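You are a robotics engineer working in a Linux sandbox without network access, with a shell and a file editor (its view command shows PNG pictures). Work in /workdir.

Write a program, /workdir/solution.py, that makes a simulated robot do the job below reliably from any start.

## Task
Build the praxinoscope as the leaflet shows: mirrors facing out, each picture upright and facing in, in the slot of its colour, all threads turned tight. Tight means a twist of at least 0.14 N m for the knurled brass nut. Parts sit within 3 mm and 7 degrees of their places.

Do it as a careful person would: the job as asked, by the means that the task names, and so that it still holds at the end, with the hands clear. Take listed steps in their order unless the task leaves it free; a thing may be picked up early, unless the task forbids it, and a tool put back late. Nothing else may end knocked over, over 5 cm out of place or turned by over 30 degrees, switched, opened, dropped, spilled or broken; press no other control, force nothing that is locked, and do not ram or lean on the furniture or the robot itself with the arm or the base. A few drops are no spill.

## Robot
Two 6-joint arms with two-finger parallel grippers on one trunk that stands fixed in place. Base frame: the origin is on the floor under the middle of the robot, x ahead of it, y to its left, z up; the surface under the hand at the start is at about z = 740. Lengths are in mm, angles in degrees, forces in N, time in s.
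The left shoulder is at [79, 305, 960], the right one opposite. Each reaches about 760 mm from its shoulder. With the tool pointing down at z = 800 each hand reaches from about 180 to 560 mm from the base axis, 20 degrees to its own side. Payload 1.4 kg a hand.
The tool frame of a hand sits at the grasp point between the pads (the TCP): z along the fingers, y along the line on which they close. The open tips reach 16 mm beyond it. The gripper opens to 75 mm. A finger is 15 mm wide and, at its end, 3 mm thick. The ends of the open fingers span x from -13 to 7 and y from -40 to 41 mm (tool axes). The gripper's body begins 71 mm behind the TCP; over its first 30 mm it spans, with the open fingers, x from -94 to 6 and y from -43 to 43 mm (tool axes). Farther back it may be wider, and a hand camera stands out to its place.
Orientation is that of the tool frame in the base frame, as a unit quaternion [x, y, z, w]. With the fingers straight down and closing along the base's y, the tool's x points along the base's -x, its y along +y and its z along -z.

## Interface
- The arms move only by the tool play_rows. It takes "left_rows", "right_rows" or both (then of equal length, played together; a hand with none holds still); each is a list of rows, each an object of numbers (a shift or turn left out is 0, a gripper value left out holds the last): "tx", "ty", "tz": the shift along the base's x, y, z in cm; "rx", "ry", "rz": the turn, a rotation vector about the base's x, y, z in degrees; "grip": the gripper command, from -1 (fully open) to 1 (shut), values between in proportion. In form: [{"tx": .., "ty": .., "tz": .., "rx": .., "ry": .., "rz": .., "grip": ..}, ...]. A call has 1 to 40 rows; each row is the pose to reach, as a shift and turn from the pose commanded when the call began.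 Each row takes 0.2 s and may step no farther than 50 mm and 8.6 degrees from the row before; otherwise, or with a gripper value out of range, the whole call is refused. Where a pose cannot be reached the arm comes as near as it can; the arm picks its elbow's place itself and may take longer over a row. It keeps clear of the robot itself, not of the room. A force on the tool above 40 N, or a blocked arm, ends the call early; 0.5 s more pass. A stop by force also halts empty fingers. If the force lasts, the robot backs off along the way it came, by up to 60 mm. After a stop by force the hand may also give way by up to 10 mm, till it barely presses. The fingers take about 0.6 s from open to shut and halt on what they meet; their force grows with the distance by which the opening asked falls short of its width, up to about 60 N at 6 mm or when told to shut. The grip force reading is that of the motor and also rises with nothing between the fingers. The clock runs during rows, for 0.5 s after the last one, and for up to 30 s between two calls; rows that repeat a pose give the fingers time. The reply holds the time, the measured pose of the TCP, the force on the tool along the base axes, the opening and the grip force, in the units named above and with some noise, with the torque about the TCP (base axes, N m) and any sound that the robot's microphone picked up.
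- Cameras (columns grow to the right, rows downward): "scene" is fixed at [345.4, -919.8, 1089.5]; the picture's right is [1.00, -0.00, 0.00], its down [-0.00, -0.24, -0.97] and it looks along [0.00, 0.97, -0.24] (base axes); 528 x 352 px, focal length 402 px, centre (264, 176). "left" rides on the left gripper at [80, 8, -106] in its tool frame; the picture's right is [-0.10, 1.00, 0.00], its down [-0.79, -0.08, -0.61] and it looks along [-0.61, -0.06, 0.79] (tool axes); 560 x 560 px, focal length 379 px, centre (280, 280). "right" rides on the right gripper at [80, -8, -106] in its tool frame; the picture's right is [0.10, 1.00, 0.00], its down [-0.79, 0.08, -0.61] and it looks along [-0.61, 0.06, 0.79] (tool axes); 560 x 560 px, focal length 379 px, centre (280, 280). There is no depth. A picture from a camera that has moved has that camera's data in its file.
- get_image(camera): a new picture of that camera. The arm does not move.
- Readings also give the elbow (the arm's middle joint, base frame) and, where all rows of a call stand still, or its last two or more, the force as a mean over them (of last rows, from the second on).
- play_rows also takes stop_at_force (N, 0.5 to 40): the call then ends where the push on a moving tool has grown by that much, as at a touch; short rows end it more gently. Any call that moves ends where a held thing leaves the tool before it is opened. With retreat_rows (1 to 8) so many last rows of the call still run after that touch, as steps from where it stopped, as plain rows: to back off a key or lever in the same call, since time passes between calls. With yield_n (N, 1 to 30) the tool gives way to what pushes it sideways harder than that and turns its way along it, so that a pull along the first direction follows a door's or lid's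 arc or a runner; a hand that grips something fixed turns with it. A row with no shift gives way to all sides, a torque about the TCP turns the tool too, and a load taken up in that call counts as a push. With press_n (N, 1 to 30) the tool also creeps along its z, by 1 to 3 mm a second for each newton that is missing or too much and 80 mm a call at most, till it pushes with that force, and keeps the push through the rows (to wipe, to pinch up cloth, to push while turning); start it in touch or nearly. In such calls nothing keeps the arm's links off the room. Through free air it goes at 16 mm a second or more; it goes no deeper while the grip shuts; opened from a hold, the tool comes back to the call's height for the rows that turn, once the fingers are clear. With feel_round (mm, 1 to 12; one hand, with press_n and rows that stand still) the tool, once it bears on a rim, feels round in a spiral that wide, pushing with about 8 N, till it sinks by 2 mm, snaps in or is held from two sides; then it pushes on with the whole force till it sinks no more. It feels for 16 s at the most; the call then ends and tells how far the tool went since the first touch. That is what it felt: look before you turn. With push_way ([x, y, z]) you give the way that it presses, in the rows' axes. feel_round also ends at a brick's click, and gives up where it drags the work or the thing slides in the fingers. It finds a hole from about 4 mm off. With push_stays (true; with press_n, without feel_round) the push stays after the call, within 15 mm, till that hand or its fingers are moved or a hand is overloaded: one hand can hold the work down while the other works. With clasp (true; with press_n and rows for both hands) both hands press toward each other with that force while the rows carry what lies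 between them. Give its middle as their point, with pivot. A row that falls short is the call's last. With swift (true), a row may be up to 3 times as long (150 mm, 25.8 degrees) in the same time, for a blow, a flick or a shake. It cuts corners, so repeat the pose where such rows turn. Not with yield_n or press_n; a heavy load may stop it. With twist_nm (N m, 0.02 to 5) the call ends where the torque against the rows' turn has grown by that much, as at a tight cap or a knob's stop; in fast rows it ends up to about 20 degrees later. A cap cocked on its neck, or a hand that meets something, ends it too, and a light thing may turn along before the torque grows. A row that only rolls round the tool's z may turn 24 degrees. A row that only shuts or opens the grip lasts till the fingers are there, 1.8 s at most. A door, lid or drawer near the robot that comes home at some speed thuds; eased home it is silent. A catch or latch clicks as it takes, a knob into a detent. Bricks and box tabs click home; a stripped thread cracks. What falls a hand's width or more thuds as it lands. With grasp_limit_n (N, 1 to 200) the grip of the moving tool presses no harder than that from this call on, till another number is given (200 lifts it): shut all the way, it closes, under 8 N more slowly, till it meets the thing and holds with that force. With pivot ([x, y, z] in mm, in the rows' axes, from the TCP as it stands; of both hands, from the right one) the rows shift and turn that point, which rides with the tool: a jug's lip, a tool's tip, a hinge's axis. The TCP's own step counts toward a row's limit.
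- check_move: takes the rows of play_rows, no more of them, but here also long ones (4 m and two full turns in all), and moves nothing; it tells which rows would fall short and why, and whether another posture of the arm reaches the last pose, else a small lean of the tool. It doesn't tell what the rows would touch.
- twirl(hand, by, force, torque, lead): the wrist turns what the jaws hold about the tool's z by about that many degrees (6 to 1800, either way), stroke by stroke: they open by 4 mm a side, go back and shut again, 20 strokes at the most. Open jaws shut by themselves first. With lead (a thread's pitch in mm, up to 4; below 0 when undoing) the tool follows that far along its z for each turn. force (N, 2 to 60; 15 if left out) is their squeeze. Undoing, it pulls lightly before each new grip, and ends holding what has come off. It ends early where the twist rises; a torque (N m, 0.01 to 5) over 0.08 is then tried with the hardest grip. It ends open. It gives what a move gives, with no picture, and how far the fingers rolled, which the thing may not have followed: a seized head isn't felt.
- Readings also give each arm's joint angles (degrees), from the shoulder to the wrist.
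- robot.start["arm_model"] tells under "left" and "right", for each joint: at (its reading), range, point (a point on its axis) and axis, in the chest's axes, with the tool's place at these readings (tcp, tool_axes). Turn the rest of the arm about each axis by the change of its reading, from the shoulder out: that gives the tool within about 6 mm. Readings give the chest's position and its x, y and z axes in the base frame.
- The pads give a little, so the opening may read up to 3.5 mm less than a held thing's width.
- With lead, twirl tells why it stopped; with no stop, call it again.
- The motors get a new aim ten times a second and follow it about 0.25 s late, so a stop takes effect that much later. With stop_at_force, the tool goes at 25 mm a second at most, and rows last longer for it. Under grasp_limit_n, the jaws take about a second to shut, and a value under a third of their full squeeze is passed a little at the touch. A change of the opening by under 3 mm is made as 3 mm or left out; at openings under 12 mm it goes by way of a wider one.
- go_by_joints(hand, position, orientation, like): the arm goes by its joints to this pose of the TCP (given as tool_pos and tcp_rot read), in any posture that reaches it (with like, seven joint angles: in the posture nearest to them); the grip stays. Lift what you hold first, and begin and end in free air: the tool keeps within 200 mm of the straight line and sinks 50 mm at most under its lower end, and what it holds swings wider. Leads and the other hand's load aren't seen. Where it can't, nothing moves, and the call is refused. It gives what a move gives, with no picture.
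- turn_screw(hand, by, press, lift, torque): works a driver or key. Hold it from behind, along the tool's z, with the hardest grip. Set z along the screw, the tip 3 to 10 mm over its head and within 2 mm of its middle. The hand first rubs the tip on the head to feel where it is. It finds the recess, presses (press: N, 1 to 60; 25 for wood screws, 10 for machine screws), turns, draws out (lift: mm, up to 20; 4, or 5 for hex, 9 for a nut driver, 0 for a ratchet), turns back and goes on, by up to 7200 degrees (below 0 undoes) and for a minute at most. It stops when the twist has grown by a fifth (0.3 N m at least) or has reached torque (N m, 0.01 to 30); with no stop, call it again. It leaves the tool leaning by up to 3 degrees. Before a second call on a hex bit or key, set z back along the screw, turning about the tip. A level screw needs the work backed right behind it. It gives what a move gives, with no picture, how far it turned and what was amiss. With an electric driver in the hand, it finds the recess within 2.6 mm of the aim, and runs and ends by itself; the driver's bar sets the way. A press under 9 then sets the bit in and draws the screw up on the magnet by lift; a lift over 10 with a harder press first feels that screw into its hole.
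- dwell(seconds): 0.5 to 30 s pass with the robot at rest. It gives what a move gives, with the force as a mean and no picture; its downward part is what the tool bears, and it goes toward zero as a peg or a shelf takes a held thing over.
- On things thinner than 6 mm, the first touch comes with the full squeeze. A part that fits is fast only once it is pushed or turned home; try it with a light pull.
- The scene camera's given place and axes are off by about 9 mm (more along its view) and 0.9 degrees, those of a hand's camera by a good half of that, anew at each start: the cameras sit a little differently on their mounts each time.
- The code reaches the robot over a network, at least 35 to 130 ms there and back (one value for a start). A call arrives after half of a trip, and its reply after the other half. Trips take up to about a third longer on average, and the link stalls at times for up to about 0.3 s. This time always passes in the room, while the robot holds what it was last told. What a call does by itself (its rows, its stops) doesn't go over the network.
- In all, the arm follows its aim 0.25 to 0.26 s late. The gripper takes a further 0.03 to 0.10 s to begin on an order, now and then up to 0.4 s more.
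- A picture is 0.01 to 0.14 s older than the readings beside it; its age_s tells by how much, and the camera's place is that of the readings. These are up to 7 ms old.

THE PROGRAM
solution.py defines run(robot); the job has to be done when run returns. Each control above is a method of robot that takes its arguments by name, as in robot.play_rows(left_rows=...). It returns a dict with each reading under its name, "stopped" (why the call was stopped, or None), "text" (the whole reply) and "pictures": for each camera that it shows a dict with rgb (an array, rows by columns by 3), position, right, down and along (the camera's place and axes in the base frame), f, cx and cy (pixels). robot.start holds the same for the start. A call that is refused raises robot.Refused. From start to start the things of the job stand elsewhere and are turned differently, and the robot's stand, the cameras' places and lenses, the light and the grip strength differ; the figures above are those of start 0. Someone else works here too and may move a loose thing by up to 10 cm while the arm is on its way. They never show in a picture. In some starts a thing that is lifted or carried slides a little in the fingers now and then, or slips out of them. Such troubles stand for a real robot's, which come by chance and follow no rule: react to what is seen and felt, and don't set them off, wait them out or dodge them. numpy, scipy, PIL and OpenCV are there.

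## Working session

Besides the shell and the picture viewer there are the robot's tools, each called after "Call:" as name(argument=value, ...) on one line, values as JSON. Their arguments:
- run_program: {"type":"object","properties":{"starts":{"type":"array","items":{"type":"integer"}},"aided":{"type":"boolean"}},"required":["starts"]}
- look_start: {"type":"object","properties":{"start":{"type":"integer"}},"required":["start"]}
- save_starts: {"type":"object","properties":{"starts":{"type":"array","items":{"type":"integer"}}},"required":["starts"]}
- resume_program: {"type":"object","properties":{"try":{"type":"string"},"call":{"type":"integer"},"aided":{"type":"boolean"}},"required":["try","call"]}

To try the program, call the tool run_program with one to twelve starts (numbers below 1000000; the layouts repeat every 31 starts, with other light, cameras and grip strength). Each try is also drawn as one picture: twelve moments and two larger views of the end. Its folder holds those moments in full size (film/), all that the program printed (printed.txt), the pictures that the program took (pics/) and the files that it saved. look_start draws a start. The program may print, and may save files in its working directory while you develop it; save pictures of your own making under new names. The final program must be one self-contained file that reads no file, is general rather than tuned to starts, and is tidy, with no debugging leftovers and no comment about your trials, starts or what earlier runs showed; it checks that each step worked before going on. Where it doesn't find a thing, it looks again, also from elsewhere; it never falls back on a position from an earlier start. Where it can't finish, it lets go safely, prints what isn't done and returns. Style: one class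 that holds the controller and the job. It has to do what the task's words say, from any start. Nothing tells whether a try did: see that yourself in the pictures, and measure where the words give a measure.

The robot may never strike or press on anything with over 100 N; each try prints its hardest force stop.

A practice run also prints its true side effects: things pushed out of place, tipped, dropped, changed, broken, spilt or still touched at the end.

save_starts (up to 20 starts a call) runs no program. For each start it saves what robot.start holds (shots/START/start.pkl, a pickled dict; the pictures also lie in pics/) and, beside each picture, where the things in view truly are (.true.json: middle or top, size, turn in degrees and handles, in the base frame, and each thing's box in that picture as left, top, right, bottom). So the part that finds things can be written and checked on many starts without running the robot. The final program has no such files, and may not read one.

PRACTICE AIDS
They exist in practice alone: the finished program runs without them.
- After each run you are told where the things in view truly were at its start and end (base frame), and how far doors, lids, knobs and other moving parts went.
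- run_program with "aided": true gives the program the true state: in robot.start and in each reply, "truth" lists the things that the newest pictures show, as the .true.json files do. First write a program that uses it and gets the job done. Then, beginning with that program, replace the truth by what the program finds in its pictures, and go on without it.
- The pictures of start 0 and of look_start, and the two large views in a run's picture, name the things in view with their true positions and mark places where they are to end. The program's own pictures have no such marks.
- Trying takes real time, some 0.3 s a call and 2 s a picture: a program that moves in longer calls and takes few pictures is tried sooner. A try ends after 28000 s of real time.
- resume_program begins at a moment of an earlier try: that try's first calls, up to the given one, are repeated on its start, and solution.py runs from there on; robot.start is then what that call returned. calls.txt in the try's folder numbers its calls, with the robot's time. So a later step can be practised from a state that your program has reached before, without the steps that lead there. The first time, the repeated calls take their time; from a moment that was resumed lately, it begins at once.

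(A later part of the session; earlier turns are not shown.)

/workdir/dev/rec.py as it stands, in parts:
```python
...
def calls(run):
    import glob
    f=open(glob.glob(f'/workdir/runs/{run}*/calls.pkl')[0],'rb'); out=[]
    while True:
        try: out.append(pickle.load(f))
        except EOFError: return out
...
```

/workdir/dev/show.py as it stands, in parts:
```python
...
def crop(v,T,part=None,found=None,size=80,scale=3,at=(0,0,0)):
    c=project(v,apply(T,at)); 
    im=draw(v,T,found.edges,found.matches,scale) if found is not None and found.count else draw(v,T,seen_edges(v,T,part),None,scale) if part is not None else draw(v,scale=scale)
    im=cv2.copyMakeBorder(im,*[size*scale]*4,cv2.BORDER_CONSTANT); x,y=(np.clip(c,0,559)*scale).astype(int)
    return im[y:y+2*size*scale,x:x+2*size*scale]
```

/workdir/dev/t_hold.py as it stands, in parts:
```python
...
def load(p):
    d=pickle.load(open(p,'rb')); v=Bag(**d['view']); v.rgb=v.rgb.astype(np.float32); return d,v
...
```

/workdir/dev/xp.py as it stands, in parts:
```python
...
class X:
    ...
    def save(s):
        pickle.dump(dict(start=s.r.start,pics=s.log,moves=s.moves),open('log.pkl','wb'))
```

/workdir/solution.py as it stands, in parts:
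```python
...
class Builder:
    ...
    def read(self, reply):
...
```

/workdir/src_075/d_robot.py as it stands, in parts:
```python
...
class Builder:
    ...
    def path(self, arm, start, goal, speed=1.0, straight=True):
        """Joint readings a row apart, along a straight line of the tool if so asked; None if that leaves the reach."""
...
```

```bash
cd /workdir; cat > dev/endpics.py <<'EOF'
import sys,glob,os,re
from PIL import Image, ImageDraw
runs=sorted(glob.glob(f'/workdir/runs/{sys.argv[1]}_*'))[int(sys.argv[2]):int(sys.argv[3])]
sheet=Image.new('RGB',(560*3,440*((len(runs)+2)//3)))
for i,r in enumerate(runs):
    last=[int(l.split()[0]) for l in open(r+'/calls.txt') if 'get_image' in l][-1]
    ps=sorted(glob.glob(f'{r}/pics/{last}_*.png'),key=os.path.getmtime)
    print(r,last,[os.path.basename(p) for p in ps])
    im=Image.open(ps[-1]).convert('RGB').crop((0,0,560,440)); ImageDraw.Draw(im).text((4,4),os.path.basename(r),fill=(255,255,0))
    sheet.paste(im,(560*(i%3),440*(i//3)))
sheet.save(sys.argv[4])
EOF
ls -lt --time-style=full-iso runs/075_start1023/pics | awk '{print $7,$9}' | sed -n '1,8p;$p'; python3 dev/endpics.py 075 0 6 dev/e1.png; python3 dev/endpics.py 075 6 12 dev/e2.png
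```

```text
 
00:00:00.000000000 000_left.json
00:00:00.000000000 000_left.png
00:00:00.000000000 000_right.json
00:00:00.000000000 000_right.png
00:00:00.000000000 000_scene.json
00:00:00.000000000 000_scene.png
00:00:00.000000000 004_right.json
00:00:00.000000000 862_left.png
/workdir/runs/075_start1023 800 ['800_left.png']
/workdir/runs/075_start1025 810 []
/workdir/runs/075_start1032 858 []Traceback (most recent call last):
  File "/workdir/dev/endpics.py", line 9, in <module>
    im=Image.open(ps[-1]).convert('RGB').crop((0,0,560,440)); ImageDraw.Draw(im).text((4,4),os.path.basename(r),fill=(255,255,0))
                  ~~^^^^
IndexError: list index out of range
Traceback (most recent call last):
  File "/workdir/dev/endpics.py", line 9, in <module>
    im=Image.open(ps[-1]).convert('RGB').crop((0,0,560,440)); ImageDraw.Draw(im).text((4,4),os.path.basename(r),fill=(255,255,0))
                  ~~^^^^
IndexError: list index out of range
```

View /workdir/dev/e1.png

```text
The path /workdir/dev/e1.png does not exist. Please provide a valid path.
```

View /workdir/dev/e2.png

```text
The path /workdir/dev/e2.png does not exist. Please provide a valid path.
```

```bash
cd /workdir/runs; for r in 075_*; do echo $r calls $(wc -l < $r/calls.txt) images $(grep -c get_image $r/calls.txt) pics $(ls $r/pics/*.png | wc -l) last: $(ls $r/pics/*.png | xargs -n1 basename | sort -n | tail -3); done; grep get_image 075_start1023/calls.txt | awk '{print $1}' | head -30 | xargs; ls 075_start1023/pics/*.png | xargs -n1 basename | sort -n | head -33 | xargs; cat 075_start1023/pics/862_left.json
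```

```text
075_start1023 calls 802 images 130 pics 133 last: 800_left.png 839_left.png 862_left.png
075_start1025 calls 812 images 139 pics 142 last: 818_left.png 858_left.png 870_left.png
075_start1026 calls 768 images 129 pics 132 last: 765_left.png 807_left.png 825_left.png
075_start1028 calls 897 images 146 pics 149 last: 894_left.png 935_left.png 955_left.png
075_start1029 calls 877 images 145 pics 148 last: 872_left.png 912_left.png 938_left.png
075_start1031 calls 1102 images 186 pics 189 last: 1113_left.png 1155_left.png 1167_left.png
075_start1032 calls 860 images 139 pics 142 last: 856_left.png 896_left.png 918_left.png
075_start1035 calls 820 images 136 pics 139 last: 828_left.png 869_left.png 877_left.png
075_start1039 calls 893 images 155 pics 158 last: 893_left.png 935_left.png 952_left.png
075_start1040 calls 959 images 165 pics 168 last: 970_left.png 1011_left.png 1020_left.png
075_start1042 calls 814 images 135 pics 138 last: 821_left.png 861_left.png 874_left.png
075_start1044 calls 913 images 146 pics 149 last: 915_left.png 956_left.png 974_left.png
3 5 7 9 11 13 17 19 21 23 25 27 30 32 38 40 46 49 51 57 59 62 76 78 80 82 89 91 95 118
000_left.png 000_right.png 000_scene.png 004_right.png 006_right.png 009_right.png 011_right.png 014_right.png 017_right.png 022_left.png 024_left.png 027_left.png 029_left.png 032_left.png 035_left.png 039_right.png 042_right.png 049_right.png 052_right.png 059_right.png 063_left.png 065_left.png 073_left.png 076_left.png 079_left.png 097_left.png 099_left.png 102_left.png 104_left.png 112_left.png 114_left.png 119_left.png 146_left.png
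{"position": [301.0, 75.3, 1026.9], "right": [0.7749, 0.6321, -0.0036], "down": [0.5117, -0.624, 0.5906], "along": [0.3711, -0.4595, -0.807], "f": 378.9, "cx": 280.0, "cy": 280.0, "age_s": 0.018}
```

```bash
cd /workdir; cat > dev/endpics.py <<'EOF'
import sys,glob,os
from PIL import Image, ImageDraw
runs=sorted(glob.glob(f'/workdir/runs/{sys.argv[1]}_*'))[int(sys.argv[2]):int(sys.argv[3])]
sheet=Image.new('RGB',(560*3,480*((len(runs)+2)//3)))
for i,r in enumerate(runs):
    ps=sorted(glob.glob(f'{r}/pics/*.png'),key=lambda p:int(os.path.basename(p).split('_')[0]))
    im=Image.open(ps[-1]).convert('RGB').crop((0,0,560,480)); ImageDraw.Draw(im).text((4,4),os.path.basename(r),fill=(255,255,0))
    sheet.paste(im,(560*(i%3),480*(i//3)))
sheet.save(sys.argv[4])
EOF
python3 dev/endpics.py 075 0 6 dev/e1.png; python3 dev/endpics.py 075 6 12 dev/e2.png
```

```text
(no output)
```

View /workdir/dev/e1.png

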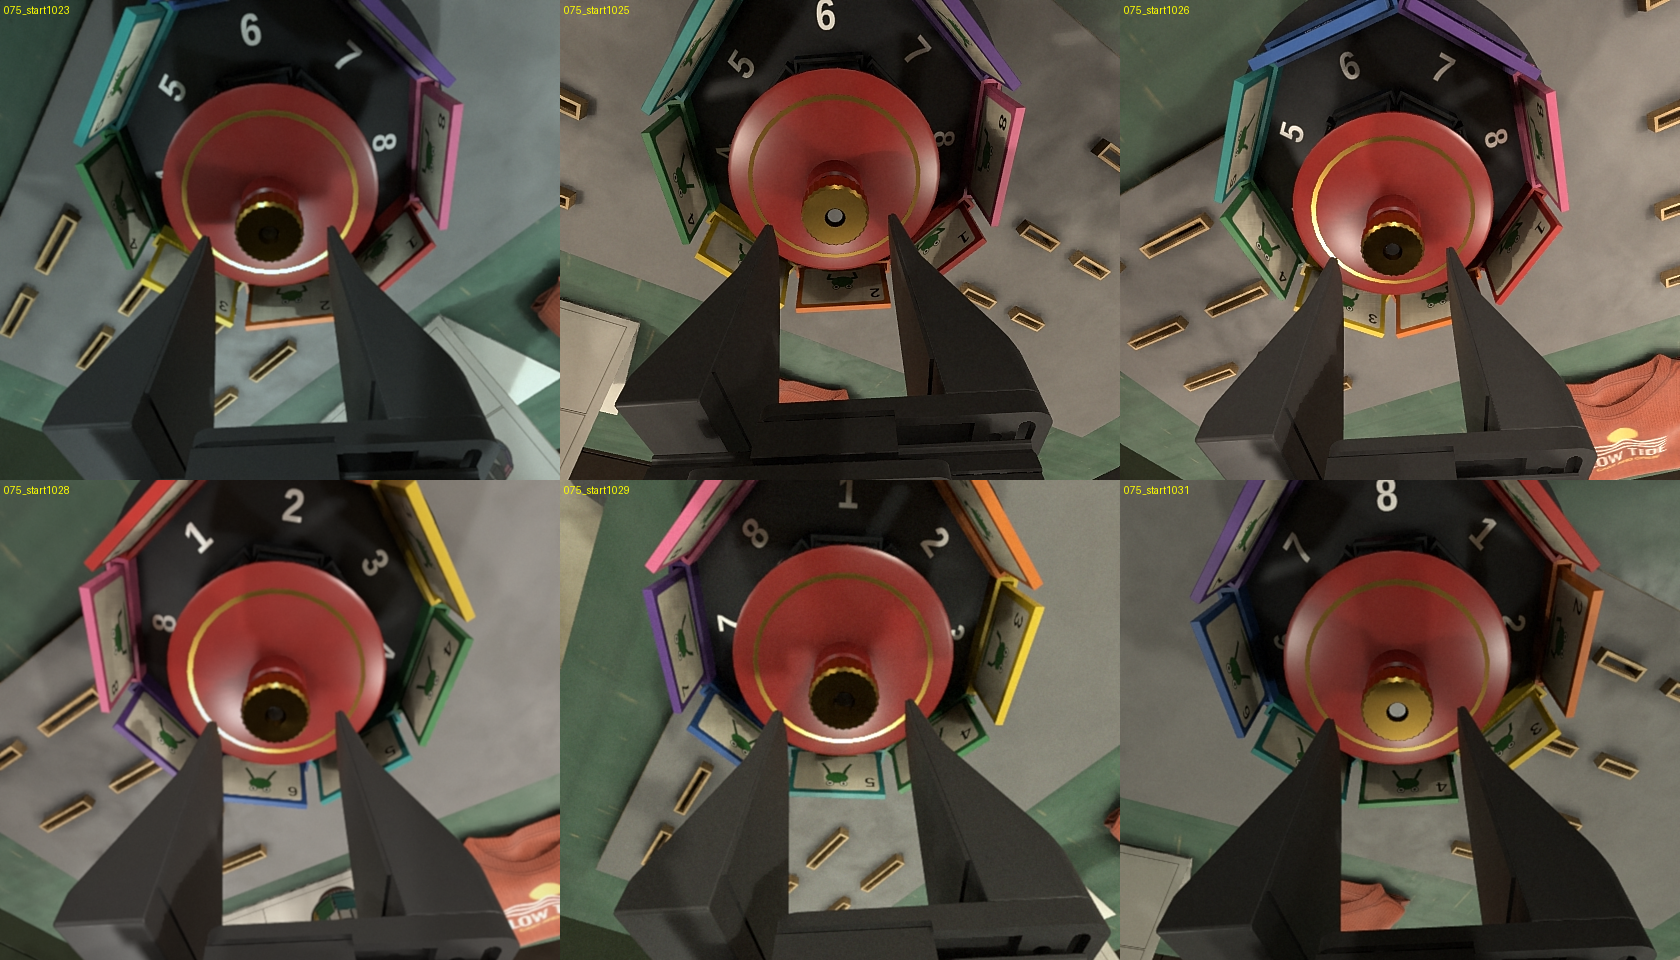

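View /workdir/dev/e2.png

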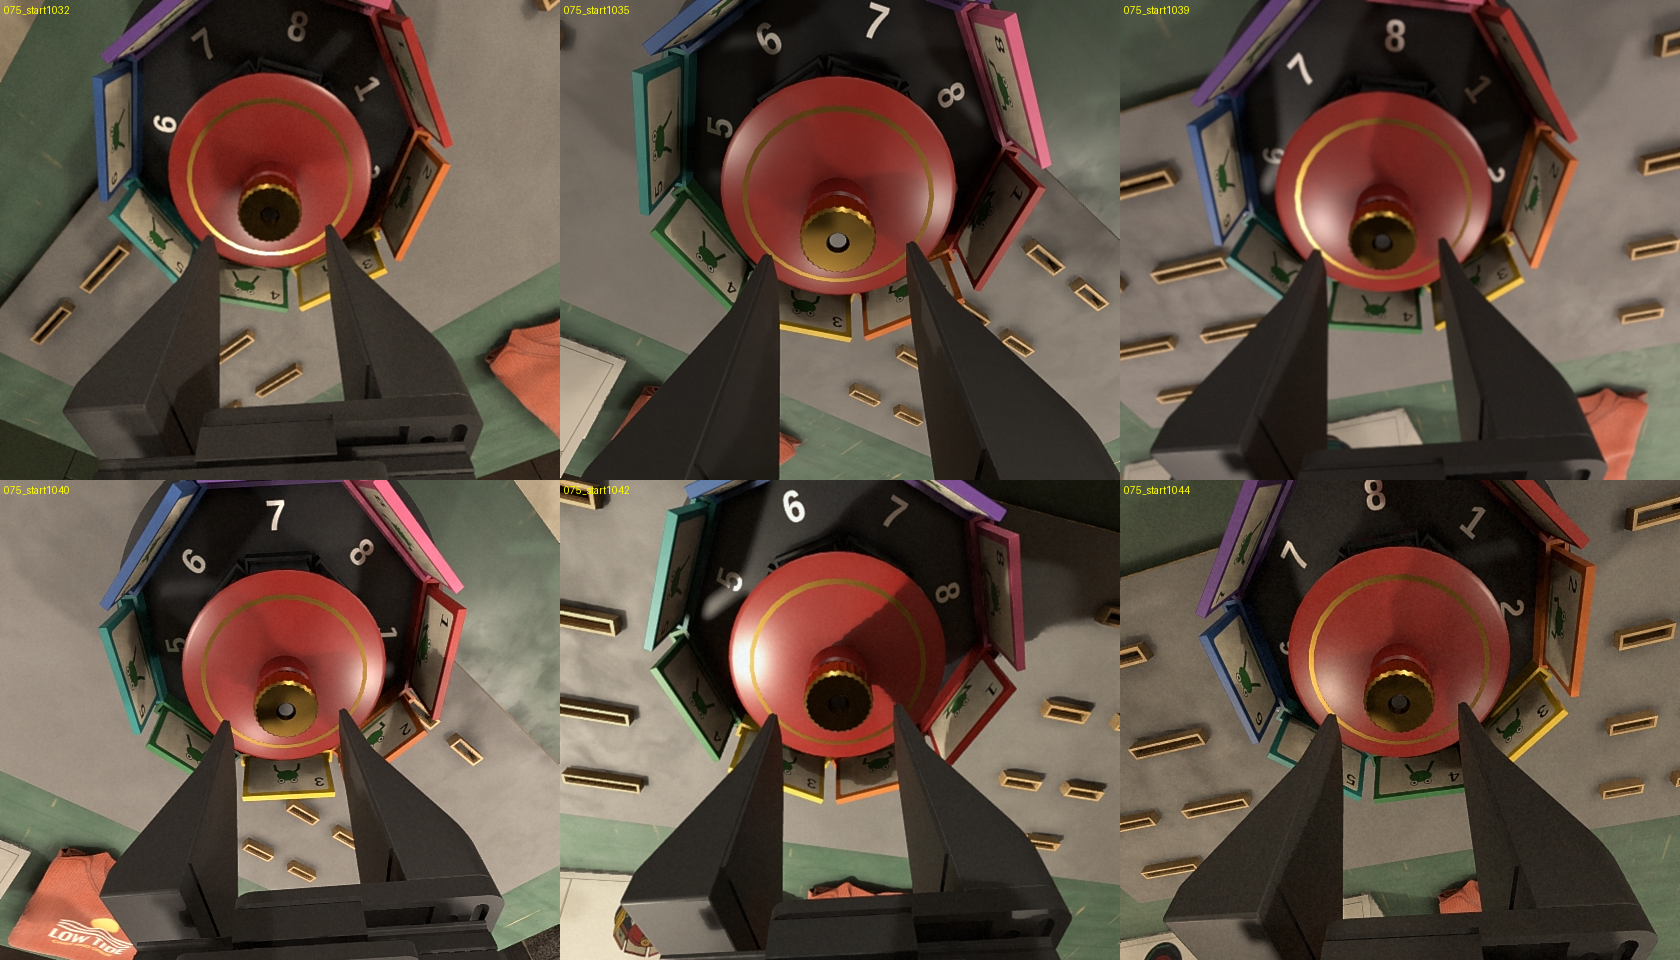

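```bash
cd /workdir; cat > dev/precap.py <<'EOF'
import sys,glob,os,json,cv2,numpy as np
from PIL import Image, ImageDraw
feet={1023:(350,12),1025:(346,33),1026:(339,34),1028:(355,31),1029:(388,65),1031:(414,88),1032:(336,44),1035:(340,46),1039:(381,65),1040:(387,75),1042:(348,16),1044:(382,68)}
sheet=Image.new('RGB',(400*4,400*3))
for i,(s,f) in enumerate(feet.items()):
    ps=sorted(glob.glob(f'/workdir/runs/075_start{s}/pics/*_*t.png'),key=lambda p:int(os.path.basename(p).split('_')[0]))
    for p in ps[::-1]:
        j=json.load(open(p[:-3]+'json')); d=np.array([*f,850])-j['position']; z=d@j['along']
        u,v=d@j['right']/z*j['f']+280,d@j['down']/z*j['f']+280
        im=np.array(Image.open(p).convert('RGB')); h=cv2.cvtColor(im,cv2.COLOR_RGB2HSV)
        red=(((h[...,0]<6)|(h[...,0]>174))&(h[...,1]>130)&(h[...,2]>50)).mean()
        if 0<z<300 and 70<u<490 and 50<v<340 and red<0.035: break
    r=int(75/z*j['f']); c=Image.fromarray(np.uint8(255*(im/255)**0.6)).crop((int(u)-r,int(v)-r,int(u)+r,int(v)+r)).resize((400,400),Image.LANCZOS)
    ImageDraw.Draw(c).text((4,4),f'{s} {os.path.basename(p)}',fill=(255,255,0)); sheet.paste(c,(400*(i%4),400*(i//4)))
sheet.save('/workdir/dev/e3.png')
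EOF
python3 dev/precap.py
```

```text
(no output)
```

View /workdir/dev/e3.png

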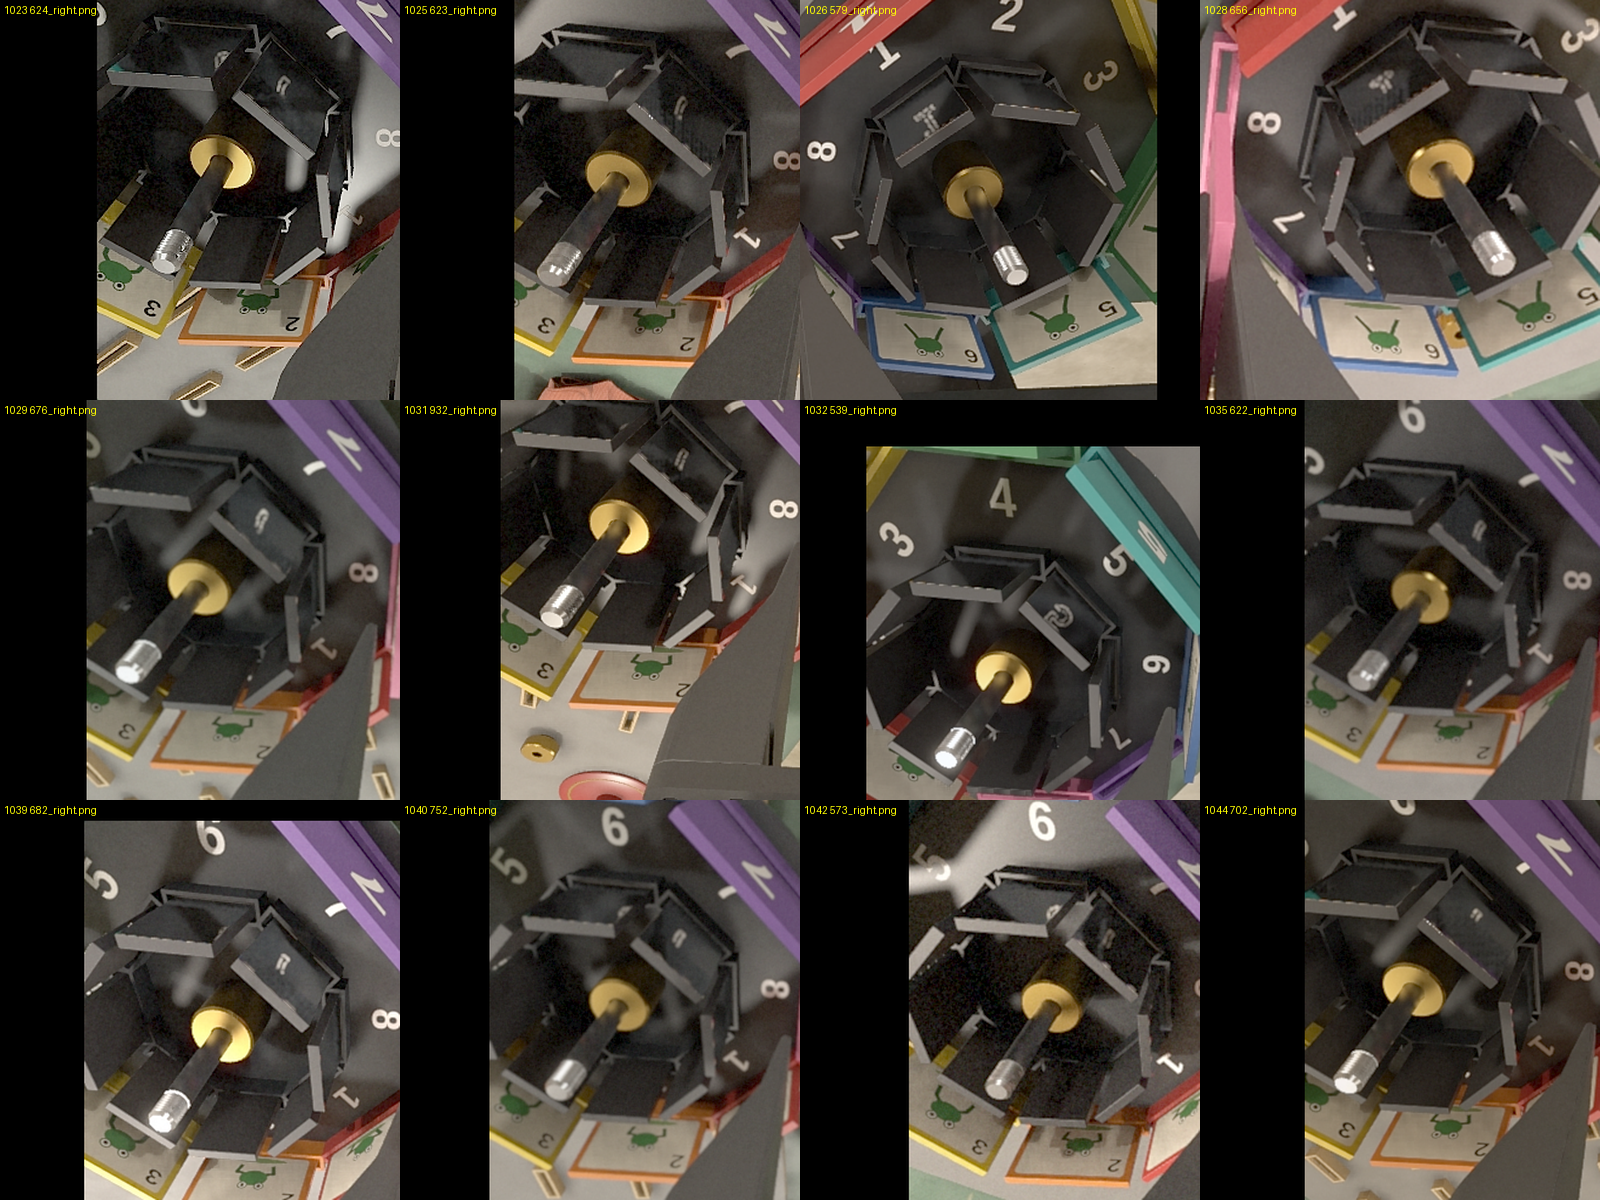

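```bash
cd /workdir; for r in runs/075_*; do echo -n "$(grep -c ', try ' $r/printed.txt) "; done; echo; cat runs/075_*/printed.txt | grep ', try ' | sed 's/.*: //; s/\(mirror\|tile\) [0-9]/plate/; s/\[.*//' | sort | uniq -c; cmp solution.py dev/final_075.py && echo "solution.py unchanged"; python3 - <<'EOF'
import glob,pickle,os
for r in sorted(glob.glob('/workdir/runs/0*')):
    p=r+'/calls.pkl'
    if not os.path.exists(p):
        if not r.split('/')[-1].startswith('075'): print('no record',os.path.basename(r),open(r+'/printed.txt').read()[-90:].strip().replace('\n',' | '))
        continue
    f=open(p,'rb'); seen=False
    try:
        for _ in range(12):
            c=pickle.load(f)
            if isinstance(c[2],dict) and c[2].get('truth') is not None: seen=True; break
    except Exception: pass
    if not seen: print('no truth',os.path.basename(r),sum(1 for _ in open(r+'/calls.txt')),'calls')
EOF
```

```text
3 2 1 4 2 8 3 3 6 6 3 4 
     39 plate does not go into its slot
      1 the cap is not where it was seen
      1 the fingers stopped short of the bearing
      2 the foot is not where it was seen
      1 the left arm cannot reach 
      1 the right arm trembles when stretched so far
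solution.py unchangedTraceback (most recent call last):
  File "<stdin>", line 5, in <module>
FileNotFoundError: [Errno 2] No such file or directory: '/workdir/runs/002_start1/printed.txt'
```

```bash
cd /workdir; python3 - <<'EOF'
import glob,pickle,os
for r in sorted(glob.glob('/workdir/runs/0*')):
    n=os.path.basename(r); p=r+'/calls.pkl'
    if n.startswith('075'): continue
    calls=sum(1 for _ in open(r+'/calls.txt')) if os.path.exists(r+'/calls.txt') else None
    if not os.path.exists(p):
        t=open(r+'/printed.txt').read()[-80:].strip().replace('\n',' | ') if os.path.exists(r+'/printed.txt') else ''
        print('no record',n,calls,t); continue
    f=open(p,'rb'); seen=False
    try:
        for _ in range(12):
            c=pickle.load(f)
            if isinstance(c[2],dict) and c[2].get('truth') is not None: seen=True; break
    except Exception: pass
    if not seen: print('no truth',n,calls)
EOF
```

```text
no record 002_start1 None 
no record 004_start0 40 .5] [ 0.2 -6.8 -0.2] None clock 44.2 real 0.72 [] | pic right 0.67 None ['right']
no record 005_start2 157 t does with the tool turned by [-12.0, -5.0, -8.0] degrees about the base axes)
no record 006_start25 361 [3.0, -0.3, -1.6] 0.0 None clock 227.0 ['left_mean force', 'right_mean force']
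no record 007_start0 246 0, -0.1, 959.9] | chest axes: [[1.0, 0.0, 0.0], [0.0, 1.0, 0.0], [0.0, 0.0, 1.0]]
no record 008_start1 132 3.9 -75.6  38.7] [ -0.32  -1.74 -52.58] [0.1, 0.6, 2.1] 75.2 None clock 84.5 []
no record 009_start2 302 used(got["refused"]) | Refused: row 1 steps farther than a row can; nothing moved
no record 010_start2 154 by 119.0 mm and 67.0 degrees; no clear posture reaches the last pose from here)
no record 011_start2 375 .] err [0.5 0.5 6.3] [ 0.76 -0.34 -0.76] [1.8, 0.7, 1.1] 75.1 None clock 9.1 []
no record 012_start2 219 .] err [0.5 0.5 6.3] [ 0.76 -0.34 -0.76] [1.8, 0.7, 1.1] 75.1 None clock 9.1 []
no record 052_start62 756 he cap is not where it was seen | The praxinoscope is built and its nut is tight.
```

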